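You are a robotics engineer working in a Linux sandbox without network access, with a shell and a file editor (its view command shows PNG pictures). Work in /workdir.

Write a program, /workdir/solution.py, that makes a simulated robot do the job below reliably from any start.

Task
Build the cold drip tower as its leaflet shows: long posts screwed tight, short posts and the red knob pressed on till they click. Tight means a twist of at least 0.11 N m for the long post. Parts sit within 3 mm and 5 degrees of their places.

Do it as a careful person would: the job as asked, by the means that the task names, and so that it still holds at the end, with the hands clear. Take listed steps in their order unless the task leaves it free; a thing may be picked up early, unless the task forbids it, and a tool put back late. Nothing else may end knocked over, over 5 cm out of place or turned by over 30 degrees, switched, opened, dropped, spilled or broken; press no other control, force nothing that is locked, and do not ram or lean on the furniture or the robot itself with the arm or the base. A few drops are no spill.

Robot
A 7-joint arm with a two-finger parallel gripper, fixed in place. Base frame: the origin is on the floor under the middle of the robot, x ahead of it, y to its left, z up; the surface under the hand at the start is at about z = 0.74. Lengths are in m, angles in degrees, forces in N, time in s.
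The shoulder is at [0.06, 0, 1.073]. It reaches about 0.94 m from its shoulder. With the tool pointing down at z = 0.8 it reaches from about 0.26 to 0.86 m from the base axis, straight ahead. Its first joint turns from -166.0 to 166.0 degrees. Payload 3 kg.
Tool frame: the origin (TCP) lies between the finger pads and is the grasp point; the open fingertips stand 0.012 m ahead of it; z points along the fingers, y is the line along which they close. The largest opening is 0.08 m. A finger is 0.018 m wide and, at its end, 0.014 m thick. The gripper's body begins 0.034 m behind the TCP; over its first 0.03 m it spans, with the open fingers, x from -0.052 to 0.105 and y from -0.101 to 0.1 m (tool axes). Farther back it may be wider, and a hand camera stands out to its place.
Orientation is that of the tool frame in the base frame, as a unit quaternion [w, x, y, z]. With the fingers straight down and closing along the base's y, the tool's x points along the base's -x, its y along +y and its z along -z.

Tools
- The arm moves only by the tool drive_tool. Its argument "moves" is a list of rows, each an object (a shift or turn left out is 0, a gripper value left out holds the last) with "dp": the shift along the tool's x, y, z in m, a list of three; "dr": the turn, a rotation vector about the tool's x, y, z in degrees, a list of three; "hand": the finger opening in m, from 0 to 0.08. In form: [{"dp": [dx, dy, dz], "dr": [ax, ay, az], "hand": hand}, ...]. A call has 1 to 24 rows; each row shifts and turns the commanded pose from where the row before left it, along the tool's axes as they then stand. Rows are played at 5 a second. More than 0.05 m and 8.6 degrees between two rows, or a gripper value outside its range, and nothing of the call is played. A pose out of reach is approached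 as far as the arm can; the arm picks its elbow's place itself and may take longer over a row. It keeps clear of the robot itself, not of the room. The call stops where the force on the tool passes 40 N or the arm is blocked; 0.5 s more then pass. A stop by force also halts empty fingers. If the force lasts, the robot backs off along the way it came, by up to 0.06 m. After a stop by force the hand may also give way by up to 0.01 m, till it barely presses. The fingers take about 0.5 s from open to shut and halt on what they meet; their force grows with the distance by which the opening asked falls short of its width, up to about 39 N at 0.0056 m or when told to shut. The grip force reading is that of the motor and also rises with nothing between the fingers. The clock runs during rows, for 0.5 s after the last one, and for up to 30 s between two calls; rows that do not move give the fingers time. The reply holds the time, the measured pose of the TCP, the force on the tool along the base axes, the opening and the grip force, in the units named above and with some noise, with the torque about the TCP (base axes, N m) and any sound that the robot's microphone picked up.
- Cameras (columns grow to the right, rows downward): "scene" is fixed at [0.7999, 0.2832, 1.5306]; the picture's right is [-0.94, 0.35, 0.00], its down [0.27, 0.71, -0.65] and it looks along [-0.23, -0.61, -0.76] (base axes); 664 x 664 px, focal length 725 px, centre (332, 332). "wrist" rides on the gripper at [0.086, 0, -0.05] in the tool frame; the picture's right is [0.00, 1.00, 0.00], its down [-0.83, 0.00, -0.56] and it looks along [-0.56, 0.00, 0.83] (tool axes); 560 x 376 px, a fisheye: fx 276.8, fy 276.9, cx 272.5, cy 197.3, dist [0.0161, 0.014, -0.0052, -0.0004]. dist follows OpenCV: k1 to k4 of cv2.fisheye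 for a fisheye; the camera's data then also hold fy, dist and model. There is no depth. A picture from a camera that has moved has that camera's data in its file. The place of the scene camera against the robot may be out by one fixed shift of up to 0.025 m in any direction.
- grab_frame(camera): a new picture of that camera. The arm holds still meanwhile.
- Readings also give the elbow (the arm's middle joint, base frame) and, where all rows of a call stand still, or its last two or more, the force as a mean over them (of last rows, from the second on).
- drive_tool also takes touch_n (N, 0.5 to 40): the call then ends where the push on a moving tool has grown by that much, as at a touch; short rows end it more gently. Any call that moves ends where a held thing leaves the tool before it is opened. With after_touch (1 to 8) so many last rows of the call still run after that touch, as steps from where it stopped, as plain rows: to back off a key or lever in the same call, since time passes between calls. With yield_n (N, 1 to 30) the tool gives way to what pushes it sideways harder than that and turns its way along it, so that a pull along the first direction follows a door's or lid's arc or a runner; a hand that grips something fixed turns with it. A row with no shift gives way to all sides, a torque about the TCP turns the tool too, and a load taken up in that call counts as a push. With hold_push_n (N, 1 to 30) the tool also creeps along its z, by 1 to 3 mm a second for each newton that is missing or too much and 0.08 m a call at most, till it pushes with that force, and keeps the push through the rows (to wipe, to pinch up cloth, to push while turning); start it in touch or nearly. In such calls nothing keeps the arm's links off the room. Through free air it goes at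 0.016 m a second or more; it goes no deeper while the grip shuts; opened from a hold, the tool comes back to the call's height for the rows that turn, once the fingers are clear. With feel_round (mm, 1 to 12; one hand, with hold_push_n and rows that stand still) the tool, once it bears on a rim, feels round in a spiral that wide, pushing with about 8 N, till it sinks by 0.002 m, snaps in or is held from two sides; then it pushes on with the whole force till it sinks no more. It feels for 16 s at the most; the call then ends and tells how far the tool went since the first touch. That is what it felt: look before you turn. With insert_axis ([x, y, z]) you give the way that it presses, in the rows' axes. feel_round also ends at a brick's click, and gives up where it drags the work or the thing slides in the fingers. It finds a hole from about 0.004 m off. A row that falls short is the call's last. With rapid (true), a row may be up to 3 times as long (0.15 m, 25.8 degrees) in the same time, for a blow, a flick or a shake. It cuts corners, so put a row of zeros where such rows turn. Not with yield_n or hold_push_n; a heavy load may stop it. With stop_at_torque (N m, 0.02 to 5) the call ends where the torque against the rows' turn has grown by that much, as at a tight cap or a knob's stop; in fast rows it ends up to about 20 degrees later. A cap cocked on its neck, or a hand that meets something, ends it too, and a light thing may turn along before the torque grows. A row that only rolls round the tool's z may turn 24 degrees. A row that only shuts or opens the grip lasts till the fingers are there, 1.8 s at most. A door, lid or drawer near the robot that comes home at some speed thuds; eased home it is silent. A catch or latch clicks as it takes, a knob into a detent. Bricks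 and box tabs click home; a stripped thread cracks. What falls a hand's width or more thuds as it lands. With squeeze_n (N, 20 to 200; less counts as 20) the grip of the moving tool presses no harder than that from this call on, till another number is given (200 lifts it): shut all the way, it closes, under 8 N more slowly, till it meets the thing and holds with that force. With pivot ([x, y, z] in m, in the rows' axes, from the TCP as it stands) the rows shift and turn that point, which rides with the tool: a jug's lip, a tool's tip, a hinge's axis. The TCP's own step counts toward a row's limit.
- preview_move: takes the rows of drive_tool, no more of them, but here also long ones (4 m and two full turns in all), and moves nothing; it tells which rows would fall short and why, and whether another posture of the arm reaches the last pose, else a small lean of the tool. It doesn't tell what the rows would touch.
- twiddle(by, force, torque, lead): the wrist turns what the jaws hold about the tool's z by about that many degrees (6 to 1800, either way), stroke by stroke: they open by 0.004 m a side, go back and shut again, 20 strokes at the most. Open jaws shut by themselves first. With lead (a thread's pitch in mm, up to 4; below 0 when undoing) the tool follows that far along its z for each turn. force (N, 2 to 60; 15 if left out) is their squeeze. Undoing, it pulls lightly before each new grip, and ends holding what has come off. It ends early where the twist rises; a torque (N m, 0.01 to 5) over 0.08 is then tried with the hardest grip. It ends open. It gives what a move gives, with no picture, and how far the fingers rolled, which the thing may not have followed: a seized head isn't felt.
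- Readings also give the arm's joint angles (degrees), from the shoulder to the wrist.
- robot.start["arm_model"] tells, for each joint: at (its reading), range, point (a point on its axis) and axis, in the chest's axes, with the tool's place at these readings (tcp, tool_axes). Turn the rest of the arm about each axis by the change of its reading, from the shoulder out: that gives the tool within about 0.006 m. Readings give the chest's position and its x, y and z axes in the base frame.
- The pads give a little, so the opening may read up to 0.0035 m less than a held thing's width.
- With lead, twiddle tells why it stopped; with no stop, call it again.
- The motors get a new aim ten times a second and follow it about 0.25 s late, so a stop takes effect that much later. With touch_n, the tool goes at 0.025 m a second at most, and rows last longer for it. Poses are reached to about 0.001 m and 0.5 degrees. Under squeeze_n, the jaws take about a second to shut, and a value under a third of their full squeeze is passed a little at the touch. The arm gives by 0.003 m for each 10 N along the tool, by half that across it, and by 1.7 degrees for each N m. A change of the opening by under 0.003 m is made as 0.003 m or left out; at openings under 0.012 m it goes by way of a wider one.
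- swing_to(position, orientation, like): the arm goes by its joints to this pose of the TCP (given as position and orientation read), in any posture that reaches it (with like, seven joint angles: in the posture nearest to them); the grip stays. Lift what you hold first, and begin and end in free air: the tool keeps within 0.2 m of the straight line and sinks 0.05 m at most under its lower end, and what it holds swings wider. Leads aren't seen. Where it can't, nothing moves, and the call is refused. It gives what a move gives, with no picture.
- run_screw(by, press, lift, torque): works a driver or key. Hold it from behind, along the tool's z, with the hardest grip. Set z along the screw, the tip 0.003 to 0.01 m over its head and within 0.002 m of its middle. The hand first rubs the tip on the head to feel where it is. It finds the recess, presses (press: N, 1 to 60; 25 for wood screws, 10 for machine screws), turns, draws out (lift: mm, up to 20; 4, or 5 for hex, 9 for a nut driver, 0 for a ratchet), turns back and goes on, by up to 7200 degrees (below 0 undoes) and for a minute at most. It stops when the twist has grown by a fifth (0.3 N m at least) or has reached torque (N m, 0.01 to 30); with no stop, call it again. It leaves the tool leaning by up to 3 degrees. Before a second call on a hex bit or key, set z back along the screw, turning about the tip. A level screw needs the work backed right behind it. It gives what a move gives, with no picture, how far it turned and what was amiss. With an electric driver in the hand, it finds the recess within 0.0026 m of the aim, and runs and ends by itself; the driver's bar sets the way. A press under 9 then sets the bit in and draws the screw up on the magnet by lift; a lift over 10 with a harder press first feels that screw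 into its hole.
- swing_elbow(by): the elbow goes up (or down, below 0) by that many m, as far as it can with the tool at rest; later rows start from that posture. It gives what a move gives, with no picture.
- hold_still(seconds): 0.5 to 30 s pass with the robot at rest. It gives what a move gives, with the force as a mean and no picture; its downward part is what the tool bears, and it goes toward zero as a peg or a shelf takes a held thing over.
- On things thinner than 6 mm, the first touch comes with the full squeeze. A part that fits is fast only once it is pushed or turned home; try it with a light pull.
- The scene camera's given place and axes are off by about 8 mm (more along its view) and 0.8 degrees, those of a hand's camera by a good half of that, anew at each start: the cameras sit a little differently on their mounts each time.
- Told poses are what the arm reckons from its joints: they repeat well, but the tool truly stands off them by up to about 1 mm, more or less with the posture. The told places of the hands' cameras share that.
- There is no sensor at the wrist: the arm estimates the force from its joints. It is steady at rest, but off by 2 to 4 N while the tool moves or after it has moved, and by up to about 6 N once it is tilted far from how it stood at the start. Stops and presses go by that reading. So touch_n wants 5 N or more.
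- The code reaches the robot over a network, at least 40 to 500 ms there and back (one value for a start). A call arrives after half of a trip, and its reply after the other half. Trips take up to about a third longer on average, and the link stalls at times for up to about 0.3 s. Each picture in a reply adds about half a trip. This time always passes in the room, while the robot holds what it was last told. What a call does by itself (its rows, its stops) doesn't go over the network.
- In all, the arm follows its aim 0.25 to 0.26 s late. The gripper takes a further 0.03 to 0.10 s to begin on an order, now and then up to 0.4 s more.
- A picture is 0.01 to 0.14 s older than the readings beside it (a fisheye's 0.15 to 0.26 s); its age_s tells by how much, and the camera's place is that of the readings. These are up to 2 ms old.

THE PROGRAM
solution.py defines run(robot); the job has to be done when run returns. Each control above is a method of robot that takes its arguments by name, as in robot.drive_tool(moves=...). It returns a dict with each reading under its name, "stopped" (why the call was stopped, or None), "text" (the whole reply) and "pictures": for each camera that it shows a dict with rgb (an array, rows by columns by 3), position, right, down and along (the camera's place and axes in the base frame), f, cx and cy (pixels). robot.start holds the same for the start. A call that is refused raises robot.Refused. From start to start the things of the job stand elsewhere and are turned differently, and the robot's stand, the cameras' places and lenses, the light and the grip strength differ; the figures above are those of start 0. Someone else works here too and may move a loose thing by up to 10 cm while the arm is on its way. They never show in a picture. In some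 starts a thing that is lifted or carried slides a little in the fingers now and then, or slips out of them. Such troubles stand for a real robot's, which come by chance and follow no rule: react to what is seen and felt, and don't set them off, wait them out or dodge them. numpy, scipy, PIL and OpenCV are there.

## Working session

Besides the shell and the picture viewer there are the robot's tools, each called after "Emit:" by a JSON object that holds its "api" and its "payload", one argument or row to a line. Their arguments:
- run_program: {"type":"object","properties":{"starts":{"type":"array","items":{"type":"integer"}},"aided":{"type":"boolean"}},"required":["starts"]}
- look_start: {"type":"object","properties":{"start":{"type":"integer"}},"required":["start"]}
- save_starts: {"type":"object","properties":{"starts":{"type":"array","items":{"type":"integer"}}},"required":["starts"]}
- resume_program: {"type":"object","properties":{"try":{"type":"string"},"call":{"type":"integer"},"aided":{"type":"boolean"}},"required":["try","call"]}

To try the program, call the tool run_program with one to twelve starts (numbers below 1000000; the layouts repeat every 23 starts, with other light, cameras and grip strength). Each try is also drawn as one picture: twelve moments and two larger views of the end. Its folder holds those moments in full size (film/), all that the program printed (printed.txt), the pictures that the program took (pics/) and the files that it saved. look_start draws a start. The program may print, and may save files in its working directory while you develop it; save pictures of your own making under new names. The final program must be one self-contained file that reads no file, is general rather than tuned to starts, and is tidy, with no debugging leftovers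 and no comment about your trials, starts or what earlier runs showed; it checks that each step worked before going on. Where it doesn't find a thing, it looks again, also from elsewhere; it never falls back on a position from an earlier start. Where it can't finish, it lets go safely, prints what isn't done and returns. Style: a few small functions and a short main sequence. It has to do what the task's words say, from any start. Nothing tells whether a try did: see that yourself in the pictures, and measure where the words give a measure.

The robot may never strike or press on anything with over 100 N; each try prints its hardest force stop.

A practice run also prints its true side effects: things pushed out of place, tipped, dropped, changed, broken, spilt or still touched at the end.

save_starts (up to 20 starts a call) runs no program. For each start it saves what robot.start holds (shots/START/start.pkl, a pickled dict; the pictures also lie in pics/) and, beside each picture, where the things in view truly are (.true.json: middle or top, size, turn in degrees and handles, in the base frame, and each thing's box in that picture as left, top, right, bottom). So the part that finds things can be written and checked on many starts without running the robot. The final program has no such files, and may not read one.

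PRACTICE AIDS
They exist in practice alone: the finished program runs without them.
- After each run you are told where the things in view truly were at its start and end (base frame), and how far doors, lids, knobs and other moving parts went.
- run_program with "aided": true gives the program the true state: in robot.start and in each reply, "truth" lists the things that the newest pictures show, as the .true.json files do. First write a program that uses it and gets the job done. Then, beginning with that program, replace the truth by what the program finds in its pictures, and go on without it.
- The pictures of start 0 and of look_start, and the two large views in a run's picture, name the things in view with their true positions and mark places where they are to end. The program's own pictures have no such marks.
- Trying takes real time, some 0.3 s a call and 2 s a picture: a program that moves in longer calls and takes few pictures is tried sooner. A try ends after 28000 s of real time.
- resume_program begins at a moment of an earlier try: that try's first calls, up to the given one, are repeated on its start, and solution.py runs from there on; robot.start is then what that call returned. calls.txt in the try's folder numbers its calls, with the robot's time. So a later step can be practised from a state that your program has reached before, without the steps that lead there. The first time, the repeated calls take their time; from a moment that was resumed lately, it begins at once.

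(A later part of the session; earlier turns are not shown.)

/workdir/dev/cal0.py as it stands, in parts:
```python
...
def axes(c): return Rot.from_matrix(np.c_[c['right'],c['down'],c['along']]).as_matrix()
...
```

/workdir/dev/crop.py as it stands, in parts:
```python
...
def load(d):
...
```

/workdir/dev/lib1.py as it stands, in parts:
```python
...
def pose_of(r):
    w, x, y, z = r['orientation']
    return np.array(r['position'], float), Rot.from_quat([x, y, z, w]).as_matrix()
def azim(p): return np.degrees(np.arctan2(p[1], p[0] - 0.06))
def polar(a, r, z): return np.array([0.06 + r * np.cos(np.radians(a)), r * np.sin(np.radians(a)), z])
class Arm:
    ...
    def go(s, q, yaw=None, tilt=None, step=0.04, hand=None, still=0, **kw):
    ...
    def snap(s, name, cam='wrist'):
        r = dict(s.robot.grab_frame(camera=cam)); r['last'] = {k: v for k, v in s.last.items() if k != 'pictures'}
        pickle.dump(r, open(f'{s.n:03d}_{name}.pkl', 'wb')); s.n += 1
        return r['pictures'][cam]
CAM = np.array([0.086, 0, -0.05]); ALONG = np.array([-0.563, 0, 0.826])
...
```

View /tmp/a.jpg

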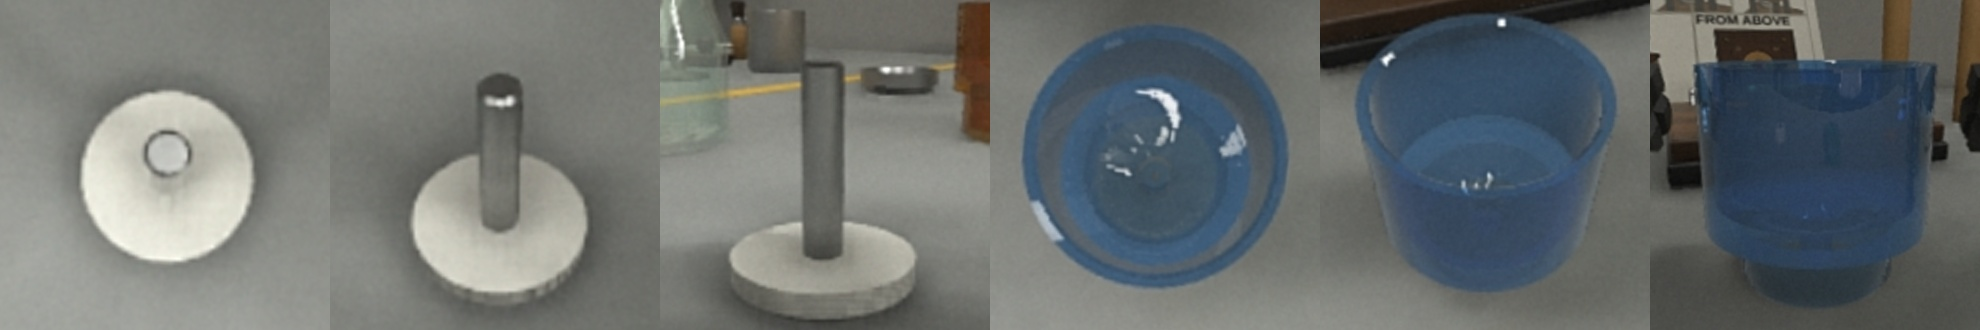

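View /tmp/b.jpg

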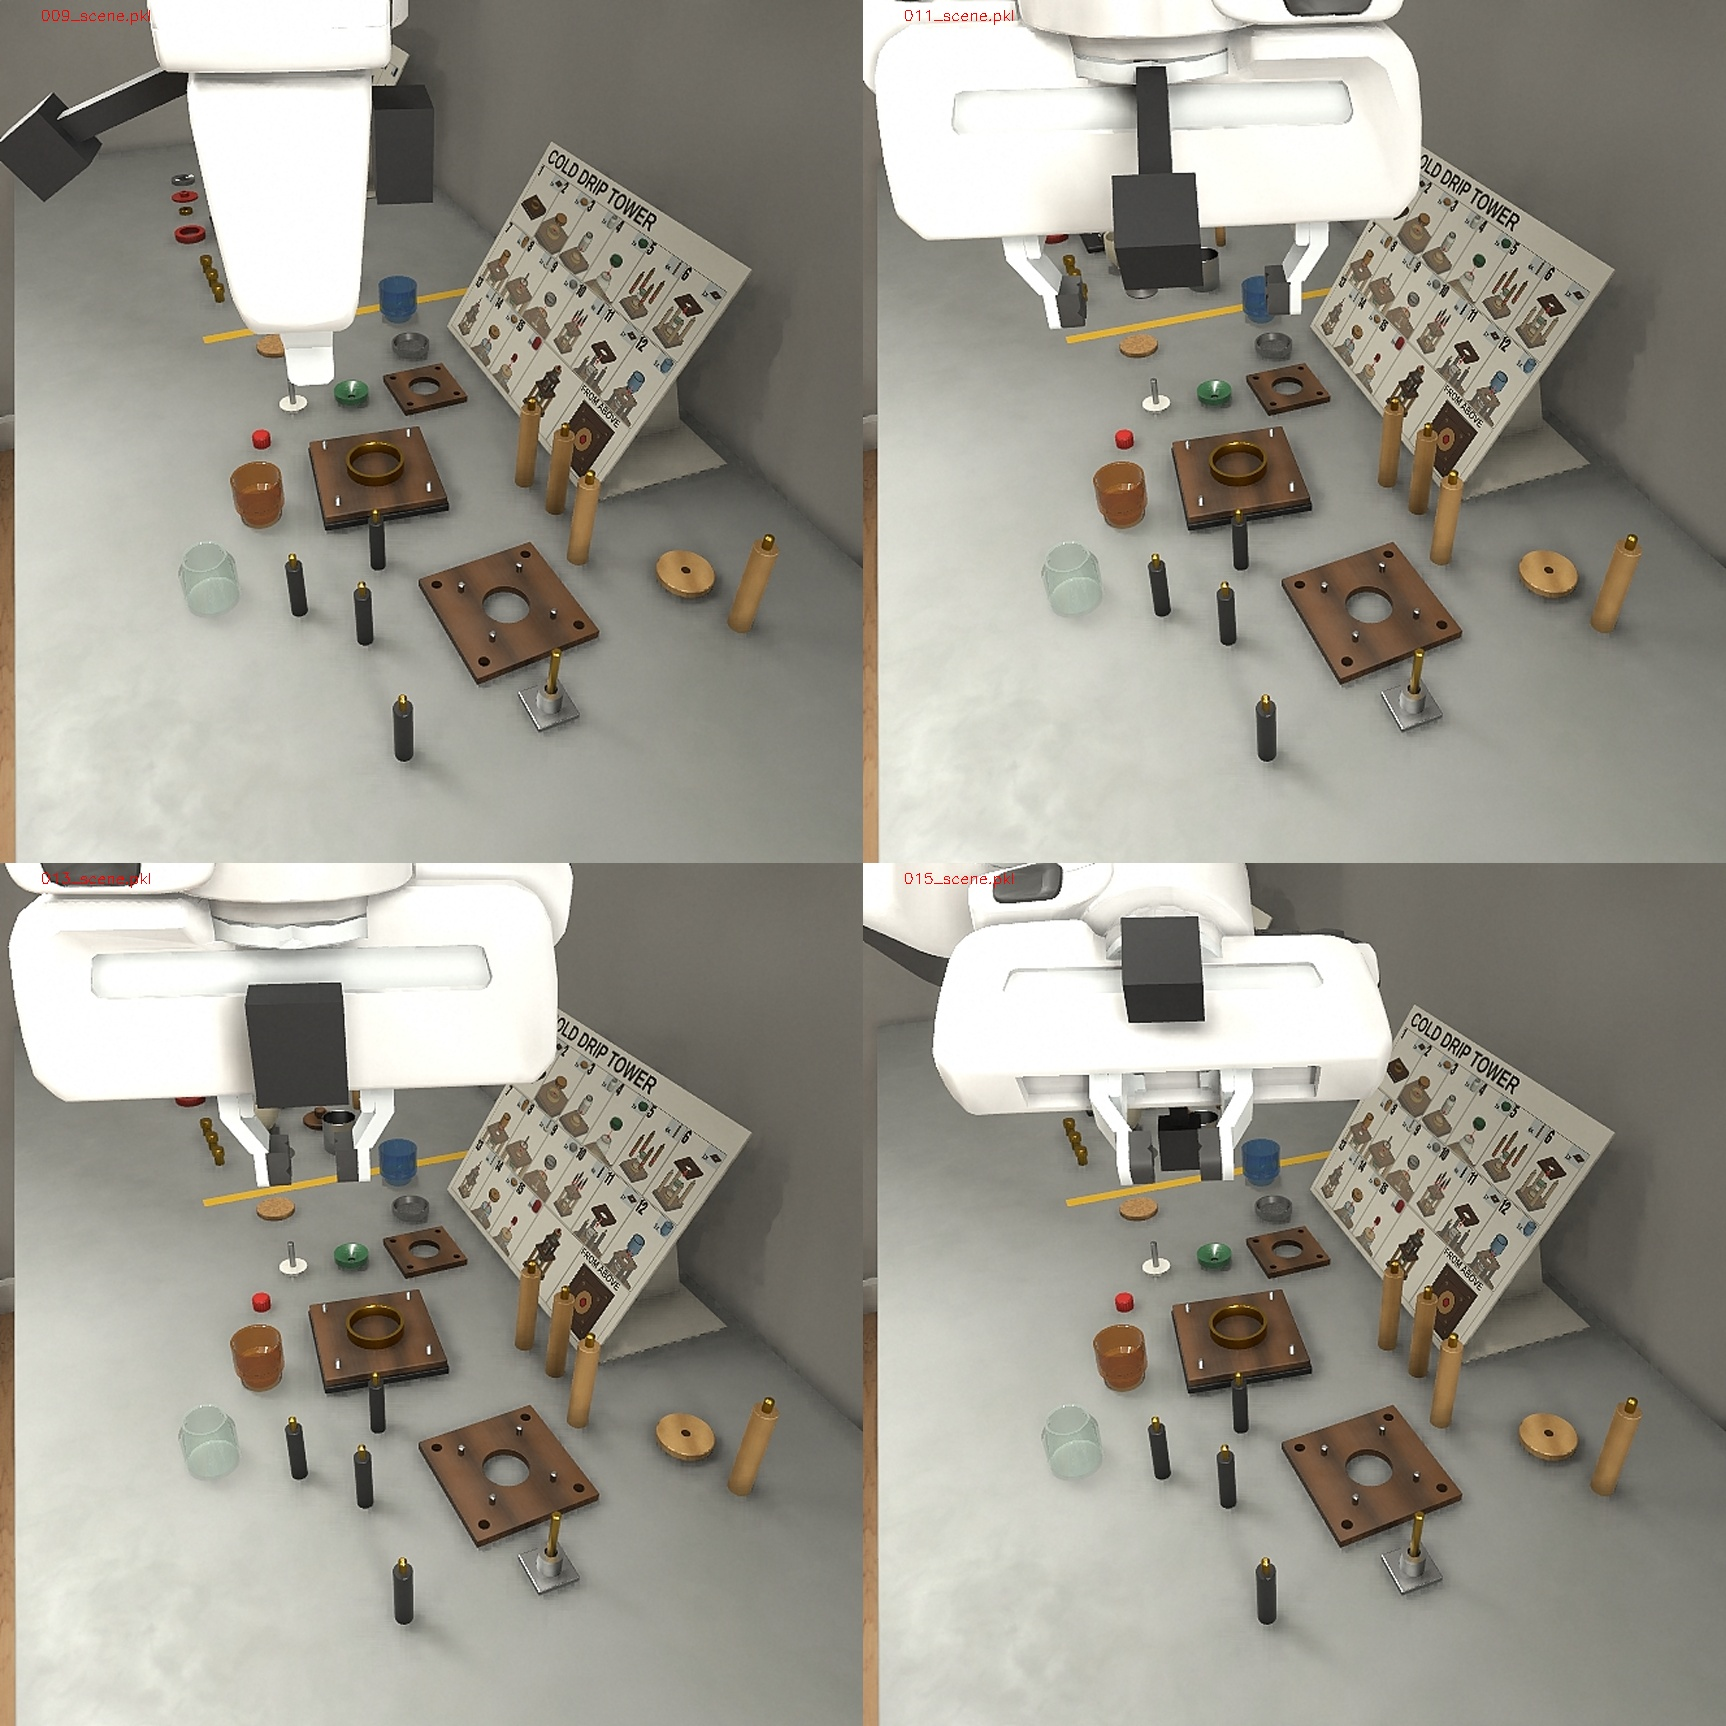

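```bash
cd /workdir
python3 - <<'E'
import sys; sys.path.insert(0,'dev')
from cal0 import *
import json
for d in ['runs/005_start8','runs/005_start17','runs/006_start9','runs/006_start1']:
    D=[];E=[]
    for f in sorted(glob.glob(d+'/0*.pkl')):
        r=pickle.load(open(f,'rb'))
        if 'wrist' not in r['pictures']: continue
        p,R=pose_of(r['last']); c=r['pictures']['wrist']
        D.append((c['position']-p-R@CAM)*1000); E.append(Rot.from_matrix(R.T@axes(c)).as_euler('zyx',degrees=True))
    print(d,np.mean(D,0).round(2),np.std(D,0).round(2),np.mean(E,0).round(3),np.std(E,0).round(2))
for i in list(range(26))+[46,47]:
    s=pickle.load(open(f'shots/{i}/start.pkl','rb')); c=s['pictures']['scene']
    T=np.array([t['centre'] for t in json.load(open(f'shots/{i}/pics/000_scene.true.json'))['things']])
    q=c['position'] + c['along'] * (0.74 - c['position'][2]) / c['along'][2]
    az=np.degrees(np.arctan2(T[:,1],T[:,0]-.06)); m=np.degrees(np.arctan2(q[1],q[0]-.06))
    print(i,q[:2].round(2),round(m),round(az[0]-m),round(az.min()-m),round(az.max()-m),end=' | ')
E
cat dev/lib1.py > solution.py; cat >> solution.py <<'E'
def run(robot):
    a = Arm(robot); a.show = lambda tag: None
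    c = a.robot.start['pictures']['scene']
    mid = azim(c['position'] + c['along'] * (0.74 - c['position'][2]) / c['along'][2])
    for d, r, z, roll, tilt in [(-30, .54, 1.0, 0, 15), (0, .54, 1.0, 0, 15), (30, .54, 1.0, 0, 15), (15, .62, .98, 90, 0), (30, .7, 1.0, 180, 34), (10, .68, .98, 180, 34), (-10, .68, .98, 180, 34), (-30, .7, 1.0, 180, 34), (-10, .62, .98, 90, 0)]:
        a.go(polar(mid + d, r, z), mid + d + roll, tilt, still=3)
        a.snap('survey')
E
```

```text
runs/005_start8 [ 0.48  0.15 -0.38] [0.2  0.23 0.17] [ 9.0085e+01 -3.4223e+01 -1.3000e-02] [0.07 0.07 0.08]
runs/005_start17 [-0.08 -0.62 -0.27] [0.43 0.5  0.2 ] [ 8.9923e+01 -3.4245e+01 -7.0000e-02] [0.14 0.08 0.22]
runs/006_start9 [ 0.55  0.06 -3.79] [1.   0.99 0.74] [ 9.0034e+01 -3.4192e+01  4.8000e-02] [0.07 0.05 0.13]
runs/006_start1 [ 0.15  0.6  -1.42] [0.33 0.48 0.24] [ 8.9971e+01 -3.4222e+01  6.0000e-03] [0.06 0.06 0.06]
0 [ 0.56 -0.35] -35 3 -26 34 | 1 [0.71 0.25] 21 -3 -36 24 | 2 [0.65 0.08] 8 10 -30 40 | 3 [0.69 0.34] 28 -11 -42 20 | 4 [0.65 0.05] 4 9 -28 41 | 5 [0.67 0.21] 19 0 -31 33 | 6 [0.7  0.08] 7 3 -30 31 | 7 [0.68 0.25] 22 -5 -38 33 | 8 [0.65 0.1 ] 9 3 -32 38 | 9 [0.64 0.03] 3 4 -25 43 | 10 [0.6  0.23] 23 -2 -30 28 | 11 [0.59 0.19] 20 1 -36 33 | 12 [0.65 0.15] 14 8 -35 39 | 13 [0.65 0.21] 20 2 -30 30 | 14 [0.64 0.05] 5 5 -35 36 | 15 [0.75 0.17] 14 -9 -39 26 | 16 [0.61 0.14] 14 -1 -34 28 | 17 [0.62 0.17] 17 -2 -32 29 | 18 [ 0.61 -0.09] -10 4 -33 46 | 19 [0.61 0.03] 3 6 -22 37 | 20 [0.54 0.24] 27 -8 -38 31 | 21 [ 0.59 -0.12] -13 6 -24 40 | 22 [0.6 0.1] 11 -1 -31 41 | 23 [ 0.55 -0.38] -38 6 -23 37 | 24 [0.67 0.1 ] 9 8 -25 36 | 25 [0.59 0.22] 22 -5 -44 25 | 46 [ 0.65 -0.27] -25 -7 -36 24 | 47 [0.74 0.23] 19 -1 -34 26 | 
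```

Emit:
{"api": "run_program", "payload": {
  "starts": [23,25,28,30,35,37,41,43],
  "aided": true
}}

```text
start 23: the program ran to its end; ended at 28 s after 18 calls; force stops 0; side effects: none; picture: runs/007_start23/film.png
truly, at the start (base frame, m): drip tower base middle [0.671, -0.379, 0.758], turned -158.0 degrees; cork coaster middle [0.617, -0.2, 0.744], turned 122.0 degrees; glass carafe middle [0.845, -0.137, 0.77], turned 42.0 degrees; carafe collar middle [0.544, -0.128, 0.748], turned 129.0 degrees; large shelf middle [0.491, -0.478, 0.75], turned -124.0 degrees; amber grounds glass middle [0.644, -0.005, 0.768], turned -137.0 degrees; filter disc middle [0.881, -0.058, 0.761], turned -140.0 degrees; spreader dish middle [0.749, -0.262, 0.747], turned -50.0 degrees; small shelf middle [0.831, -0.301, 0.745], turned -135.0 degrees; blue water glass middle [0.736, -0.166, 0.768], turned -129.0 degrees; valve rod middle [0.324, -0.416, 0.781], turned -105.0 degrees; water glass lid middle [0.382, -0.567, 0.747], turned 8.0 degrees; long post middle [0.621, -0.538, 0.799], turned 71.0 degrees; long post middle [0.594, -0.578, 0.799], turned 49.0 degrees; long post middle [0.539, -0.619, 0.799], turned 23.0 degrees; long post middle [0.465, -0.632, 0.799], turned 49.0 degrees
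truly, at the end (base frame, m): drip tower base middle [0.671, -0.379, 0.758], turned -158.0 degrees; cork coaster middle [0.617, -0.2, 0.744], turned 122.0 degrees; glass carafe middle [0.845, -0.137, 0.77], turned 42.0 degrees; carafe collar middle [0.544, -0.128, 0.748], turned 129.0 degrees; large shelf middle [0.491, -0.478, 0.75], turned -124.0 degrees; amber grounds glass middle [0.644, -0.005, 0.768], turned -137.0 degrees; filter disc middle [0.881, -0.058, 0.761], turned -140.0 degrees; spreader dish middle [0.749, -0.262, 0.747], turned -50.0 degrees; small shelf middle [0.831, -0.301, 0.745], turned -135.0 degrees; blue water glass middle [0.736, -0.166, 0.768], turned -129.0 degrees; valve rod middle [0.324, -0.416, 0.781], turned -105.0 degrees; water glass lid middle [0.382, -0.567, 0.747], turned 8.0 degrees; long post middle [0.621, -0.538, 0.799], turned 71.0 degrees; long post middle [0.594, -0.578, 0.799], turned 49.0 degrees; long post middle [0.539, -0.619, 0.799], turned 23.0 degrees; long post middle [0.465, -0.632, 0.799], turned 49.0 degrees

start 25: the program ran to its end; ended at 32 s after 18 calls; force stops 0; side effects: none; picture: runs/007_start25/film.png
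truly, at the start (base frame, m): drip tower base middle [0.741, 0.221, 0.758], turned -155.0 degrees; cork coaster middle [0.571, 0.263, 0.744], turned 116.0 degrees; glass carafe middle [0.581, 0.578, 0.77], turned 124.0 degrees; carafe collar middle [0.581, 0.345, 0.748], turned -83.0 degrees; large shelf middle [0.68, 0.02, 0.75], turned -95.0 degrees; amber grounds glass middle [0.699, 0.614, 0.768], turned -17.0 degrees; filter disc middle [0.447, 0.371, 0.761], turned 0.0 degrees; spreader dish middle [0.74, 0.514, 0.747], turned -152.0 degrees; small shelf middle [0.798, 0.386, 0.745], turned -92.0 degrees; blue water glass middle [0.686, 0.403, 0.768], turned 146.0 degrees; valve rod middle [0.63, -0.102, 0.781], turned -70.0 degrees; water glass lid middle [0.61, -0.22, 0.747], turned -42.0 degrees; long post middle [0.811, 0.072, 0.799], turned 117.0 degrees; long post middle [0.778, -0.036, 0.799], turned 85.0 degrees; long post middle [0.857, -0.026, 0.799], turned 86.0 degrees; long post middle [0.784, 0.008, 0.799], turned 73.0 degrees
truly, at the end (base frame, m): drip tower base middle [0.741, 0.221, 0.758], turned -155.0 degrees; cork coaster middle [0.571, 0.263, 0.744], turned 116.0 degrees; glass carafe middle [0.581, 0.578, 0.77], turned 124.0 degrees; carafe collar middle [0.581, 0.345, 0.748], turned -83.0 degrees; large shelf middle [0.68, 0.02, 0.75], turned -95.0 degrees; amber grounds glass middle [0.699, 0.614, 0.768], turned -17.0 degrees; filter disc middle [0.447, 0.371, 0.761], turned 0.0 degrees; spreader dish middle [0.74, 0.514, 0.747], turned -152.0 degrees; small shelf middle [0.798, 0.386, 0.745], turned -92.0 degrees; blue water glass middle [0.686, 0.403, 0.768], turned 146.0 degrees; valve rod middle [0.63, -0.102, 0.781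], turned -70.0 degrees; water glass lid middle [0.61, -0.22, 0.747], turned -42.0 degrees; long post middle [0.811, 0.072, 0.799], turned 117.0 degrees; long post middle [0.778, -0.036, 0.799], turned 85.0 degrees; long post middle [0.857, -0.026, 0.799], turned 86.0 degrees; long post middle [0.784, 0.008, 0.799], turned 73.0 degrees

start 28: the program ran to its end; ended at 28 s after 18 calls; force stops 0; side effects: none; picture: runs/007_start28/film.png
truly, at the start (base frame, m): drip tower base middle [0.65, 0.213, 0.758], turned -79.0 degrees; cork coaster middle [0.661, 0.615, 0.744], turned 160.0 degrees; glass carafe middle [0.682, 0.489, 0.77], turned -125.0 degrees; carafe collar middle [0.493, 0.412, 0.748], turned -5.0 degrees; large shelf middle [0.715, 0.023, 0.75], turned -85.0 degrees; amber grounds glass middle [0.527, 0.611, 0.768], turned 101.0 degrees; filter disc middle [0.794, 0.236, 0.761], turned -39.0 degrees; spreader dish middle [0.45, 0.322, 0.747], turned -42.0 degrees; small shelf middle [0.789, 0.425, 0.745], turned -167.0 degrees; blue water glass middle [0.594, 0.366, 0.768], turned -5.0 degrees; valve rod middle [0.737, -0.141, 0.781], turned -102.0 degrees; water glass lid middle [0.491, 0.154, 0.747], turned 102.0 degrees; long post middle [0.864, 0.065, 0.799], turned 84.0 degrees; long post middle [0.82, 0.122, 0.799], turned 58.0 degrees; long post middle [0.875, -0.03, 0.799], turned 86.0 degrees; long post middle [0.842, -0.076, 0.799], turned 83.0 degrees
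truly, at the end (base frame, m): drip tower base middle [0.65, 0.213, 0.758], turned -79.0 degrees; cork coaster middle [0.661, 0.615, 0.744], turned 160.0 degrees; glass carafe middle [0.682, 0.489, 0.77], turned -125.0 degrees; carafe collar middle [0.493, 0.412, 0.748], turned -5.0 degrees; large shelf middle [0.715, 0.023, 0.75], turned -85.0 degrees; amber grounds glass middle [0.527, 0.611, 0.768], turned 101.0 degrees; filter disc middle [0.794, 0.236, 0.761], turned -39.0 degrees; spreader dish middle [0.45, 0.322, 0.747], turned -42.0 degrees; small shelf middle [0.789, 0.425, 0.745], turned -167.0 degrees; blue water glass middle [0.594, 0.366, 0.768], turned -5.0 degrees; valve rod middle [0.737, -0.141, 0.781], turned -102.0 degrees; water glass lid middle [0.491, 0.154, 0.747], turned 102.0 degrees; long post middle [0.864, 0.065, 0.799], turned 84.0 degrees; long post middle [0.82, 0.122, 0.799], turned 58.0 degrees; long post middle [0.875, -0.03, 0.799], turned 86.0 degrees; long post middle [0.842, -0.076, 0.799], turned 83.0 degrees

start 30: the program ran to its end; ended at 33 s after 18 calls; force stops 0; side effects: none; picture: runs/007_start30/film.png
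truly, at the start (base frame, m): drip tower base middle [0.636, 0.171, 0.758], turned -77.0 degrees; cork coaster middle [0.477, 0.433, 0.744], turned -91.0 degrees; glass carafe middle [0.77, 0.259, 0.77], turned -20.0 degrees; carafe collar middle [0.395, 0.483, 0.748], turned -139.0 degrees; large shelf middle [0.632, -0.033, 0.75], turned -95.0 degrees; amber grounds glass middle [0.628, 0.322, 0.768], turned -114.0 degrees; filter disc middle [0.456, 0.265, 0.761], turned -18.0 degrees; spreader dish middle [0.775, 0.517, 0.747], turned 84.0 degrees; small shelf middle [0.74, 0.387, 0.745], turned 65.0 degrees; blue water glass middle [0.563, 0.433, 0.768], turned -22.0 degrees; valve rod middle [0.599, -0.151, 0.781], turned -110.0 degrees; water glass lid middle [0.85, -0.148, 0.747], turned 156.0 degrees; long post middle [0.767, 0.108, 0.799], turned 67.0 degrees; long post middle [0.839, 0.032, 0.799], turned 92.0 degrees; long post middle [0.806, -0.045, 0.799], turned 121.0 degrees; long post middle [0.724, -0.187, 0.799], turned 78.0 degrees
truly, at the end (base frame, m): drip tower base middle [0.636, 0.171, 0.758], turned -77.0 degrees; cork coaster middle [0.477, 0.433, 0.744], turned -91.0 degrees; glass carafe middle [0.77, 0.259, 0.77], turned -20.0 degrees; carafe collar middle [0.395, 0.483, 0.748], turned -139.0 degrees; large shelf middle [0.632, -0.033, 0.75], turned -95.0 degrees; amber grounds glass middle [0.628, 0.322, 0.768], turned -114.0 degrees; filter disc middle [0.456, 0.265, 0.761], turned -18.0 degrees; spreader dish middle [0.775, 0.517, 0.747], turned 84.0 degrees; small shelf middle [0.74, 0.387, 0.745], turned 65.0 degrees; blue water glass middle [0.563, 0.433, 0.768], turned -22.0 degrees; valve rod middle [0.599, -0.151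, 0.781], turned -110.0 degrees; water glass lid middle [0.85, -0.148, 0.747], turned 156.0 degrees; long post middle [0.767, 0.108, 0.799], turned 67.0 degrees; long post middle [0.839, 0.032, 0.799], turned 92.0 degrees; long post middle [0.806, -0.045, 0.799], turned 121.0 degrees; long post middle [0.724, -0.187, 0.799], turned 78.0 degrees

start 35: the program ran to its end; ended at 30 s after 18 calls; force stops 0; side effects: none; picture: runs/007_start35/film.png
truly, at the start (base frame, m): drip tower base middle [0.68, 0.253, 0.758], turned 4.0 degrees; cork coaster middle [0.508, 0.184, 0.744], turned 56.0 degrees; glass carafe middle [0.556, 0.507, 0.77], turned 132.0 degrees; carafe collar middle [0.441, 0.307, 0.748], turned -117.0 degrees; large shelf middle [0.648, 0.049, 0.75], turned 95.0 degrees; amber grounds glass middle [0.569, 0.402, 0.768], turned -74.0 degrees; filter disc middle [0.433, 0.496, 0.761], turned -78.0 degrees; spreader dish middle [0.687, 0.611, 0.747], turned -43.0 degrees; small shelf middle [0.724, 0.405, 0.745], turned -80.0 degrees; blue water glass middle [0.699, 0.506, 0.768], turned 79.0 degrees; valve rod middle [0.615, -0.098, 0.781], turned -101.0 degrees; water glass lid middle [0.671, -0.234, 0.747], turned -165.0 degrees; long post middle [0.76, 0.127, 0.799], turned 115.0 degrees; long post middle [0.803, 0.055, 0.799], turned 106.0 degrees; long post middle [0.835, -0.049, 0.799], turned 93.0 degrees; long post middle [0.7, -0.114, 0.799], turned 61.0 degrees
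truly, at the end (base frame, m): drip tower base middle [0.68, 0.253, 0.758], turned 4.0 degrees; cork coaster middle [0.508, 0.184, 0.744], turned 56.0 degrees; glass carafe middle [0.556, 0.507, 0.77], turned 132.0 degrees; carafe collar middle [0.441, 0.307, 0.748], turned -117.0 degrees; large shelf middle [0.648, 0.049, 0.75], turned 95.0 degrees; amber grounds glass middle [0.569, 0.402, 0.768], turned -74.0 degrees; filter disc middle [0.433, 0.496, 0.761], turned -78.0 degrees; spreader dish middle [0.687, 0.611, 0.747], turned -43.0 degrees; small shelf middle [0.724, 0.405, 0.745], turned -80.0 degrees; blue water glass middle [0.699, 0.506, 0.768], turned 79.0 degrees; valve rod middle [0.615, -0.098, 0.781], turned -101.0 degrees; long post middle [0.76, 0.127, 0.799], turned 115.0 degrees; long post middle [0.803, 0.055, 0.799], turned 106.0 degrees; long post middle [0.835, -0.049, 0.799], turned 93.0 degrees; long post middle [0.7, -0.114, 0.799], turned 61.0 degrees; short post middle [0.549, 0.089, 0.779], turned 94.0 degrees

start 37: the program ran to its end; ended at 29 s after 18 calls; force stops 0; side effects: none; picture: runs/007_start37/film.png
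truly, at the start (base frame, m): drip tower base middle [0.651, 0.097, 0.758], turned -10.0 degrees; cork coaster middle [0.451, 0.073, 0.744], turned -67.0 degrees; glass carafe middle [0.402, 0.196, 0.77], turned -4.0 degrees; carafe collar middle [0.699, 0.513, 0.748], turned 151.0 degrees; large shelf middle [0.656, -0.078, 0.75], turned -88.0 degrees; amber grounds glass middle [0.561, 0.232, 0.768], turned -10.0 degrees; filter disc middle [0.464, 0.315, 0.761], turned -76.0 degrees; spreader dish middle [0.541, 0.342, 0.747], turned 43.0 degrees; small shelf middle [0.596, 0.456, 0.745], turned 96.0 degrees; blue water glass middle [0.694, 0.329, 0.768], turned 145.0 degrees; valve rod middle [0.687, -0.195, 0.781], turned -102.0 degrees; water glass lid middle [0.568, -0.292, 0.747], turned -8.0 degrees; long post middle [0.874, 0.064, 0.799], turned 66.0 degrees; long post middle [0.802, -0.007, 0.799], turned 108.0 degrees; long post middle [0.755, -0.071, 0.799], turned 94.0 degrees; long post middle [0.81, -0.092, 0.799], turned 114.0 degrees
truly, at the end (base frame, m): drip tower base middle [0.651, 0.097, 0.758], turned -10.0 degrees; cork coaster middle [0.451, 0.073, 0.744], turned -67.0 degrees; glass carafe middle [0.402, 0.196, 0.77], turned -4.0 degrees; carafe collar middle [0.699, 0.513, 0.748], turned 151.0 degrees; large shelf middle [0.656, -0.078, 0.75], turned -88.0 degrees; amber grounds glass middle [0.561, 0.232, 0.768], turned -10.0 degrees; filter disc middle [0.464, 0.315, 0.761], turned -76.0 degrees; spreader dish middle [0.541, 0.342, 0.747], turned 43.0 degrees; small shelf middle [0.596, 0.456, 0.745], turned 96.0 degrees; blue water glass middle [0.694, 0.329, 0.768], turned 145.0 degrees; valve rod middle [0.687, -0.195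, 0.781], turned -102.0 degrees; water glass lid middle [0.568, -0.292, 0.747], turned -8.0 degrees; long post middle [0.874, 0.064, 0.799], turned 66.0 degrees; long post middle [0.802, -0.007, 0.799], turned 108.0 degrees; long post middle [0.755, -0.071, 0.799], turned 94.0 degrees; long post middle [0.81, -0.092, 0.799], turned 114.0 degrees

start 41: the program ran to its end; ended at 37 s after 18 calls; force stops 0; side effects: none; picture: runs/007_start41/film.png
truly, at the start (base frame, m): drip tower base middle [0.67, -0.064, 0.758], turned -166.0 degrees; cork coaster middle [0.422, -0.037, 0.744], turned 122.0 degrees; glass carafe middle [0.421, 0.181, 0.77], turned 136.0 degrees; carafe collar middle [0.53, 0.092, 0.748], turned -91.0 degrees; large shelf middle [0.646, -0.257, 0.75], turned -60.0 degrees; amber grounds glass middle [0.568, 0.2, 0.768], turned -71.0 degrees; filter disc middle [0.615, 0.31, 0.761], turned 80.0 degrees; spreader dish middle [0.535, 0.348, 0.747], turned 54.0 degrees; small shelf middle [0.72, 0.312, 0.745], turned 170.0 degrees; blue water glass middle [0.758, 0.125, 0.768], turned 124.0 degrees; valve rod middle [0.659, -0.385, 0.781], turned -103.0 degrees; water glass lid middle [0.629, -0.523, 0.747], turned -2.0 degrees; long post middle [0.793, -0.235, 0.799], turned 97.0 degrees; long post middle [0.826, -0.298, 0.799], turned 66.0 degrees; long post middle [0.83, -0.358, 0.799], turned 103.0 degrees; long post middle [0.89, -0.327, 0.799], turned 98.0 degrees
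truly, at the end (base frame, m): drip tower base middle [0.67, -0.064, 0.758], turned -166.0 degrees; cork coaster middle [0.422, -0.037, 0.744], turned 122.0 degrees; glass carafe middle [0.421, 0.181, 0.77], turned 136.0 degrees; carafe collar middle [0.53, 0.092, 0.748], turned -91.0 degrees; large shelf middle [0.646, -0.257, 0.75], turned -60.0 degrees; amber grounds glass middle [0.568, 0.2, 0.768], turned -71.0 degrees; filter disc middle [0.615, 0.31, 0.761], turned 80.0 degrees; spreader dish middle [0.535, 0.348, 0.747], turned 54.0 degrees; small shelf middle [0.72, 0.312, 0.745], turned 170.0 degrees; blue water glass middle [0.758, 0.125, 0.768], turned 124.0 degrees; valve rod middle [0.659, -0.385, 0.781], turned -103.0 degrees; water glass lid middle [0.629, -0.523, 0.747], turned -2.0 degrees; long post middle [0.793, -0.235, 0.799], turned 97.0 degrees; long post middle [0.826, -0.298, 0.799], turned 66.0 degrees; long post middle [0.83, -0.358, 0.799], turned 103.0 degrees; long post middle [0.89, -0.327, 0.799], turned 98.0 degrees

start 43: the program ran to its end; ended at 27 s after 18 calls; force stops 0; side effects: none; picture: runs/007_start43/film.png
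truly, at the start (base frame, m): drip tower base middle [0.669, 0.215, 0.758], turned -94.0 degrees; cork coaster middle [0.452, 0.242, 0.744], turned -31.0 degrees; glass carafe middle [0.604, 0.383, 0.77], turned 9.0 degrees; carafe collar middle [0.532, 0.532, 0.748], turned -12.0 degrees; large shelf middle [0.641, 0.043, 0.75], turned -12.0 degrees; amber grounds glass middle [0.735, 0.581, 0.768], turned -103.0 degrees; filter disc middle [0.716, 0.489, 0.761], turned 164.0 degrees; spreader dish middle [0.45, 0.634, 0.747], turned -143.0 degrees; small shelf middle [0.744, 0.4, 0.745], turned -78.0 degrees; blue water glass middle [0.634, 0.593, 0.768], turned -114.0 degrees; valve rod middle [0.688, -0.127, 0.781], turned -77.0 degrees; water glass lid middle [0.934, -0.053, 0.747], turned -118.0 degrees; long post middle [0.753, 0.106, 0.799], turned 97.0 degrees; long post middle [0.824, 0.036, 0.799], turned 53.0 degrees; long post middle [0.81, -0.054, 0.799], turned 89.0 degrees; long post middle [0.753, -0.14, 0.799], turned 86.0 degrees
truly, at the end (base frame, m): drip tower base middle [0.669, 0.215, 0.758], turned -94.0 degrees; cork coaster middle [0.452, 0.242, 0.744], turned -31.0 degrees; glass carafe middle [0.604, 0.383, 0.77], turned 9.0 degrees; carafe collar middle [0.532, 0.532, 0.748], turned -12.0 degrees; large shelf middle [0.641, 0.043, 0.75], turned -12.0 degrees; amber grounds glass middle [0.735, 0.581, 0.768], turned -103.0 degrees; filter disc middle [0.716, 0.489, 0.761], turned 164.0 degrees; spreader dish middle [0.45, 0.634, 0.747], turned -143.0 degrees; small shelf middle [0.744, 0.4, 0.745], turned -78.0 degrees; blue water glass middle [0.634, 0.593, 0.768], turned -114.0 degrees; valve rod middle [0.688, -0.127, 0.781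], turned -77.0 degrees; water glass lid middle [0.934, -0.053, 0.747], turned -118.0 degrees; long post middle [0.753, 0.106, 0.799], turned 97.0 degrees; long post middle [0.824, 0.036, 0.799], turned 53.0 degrees; long post middle [0.81, -0.054, 0.799], turned 89.0 degrees; long post middle [0.753, -0.14, 0.799], turned 86.0 degrees
```

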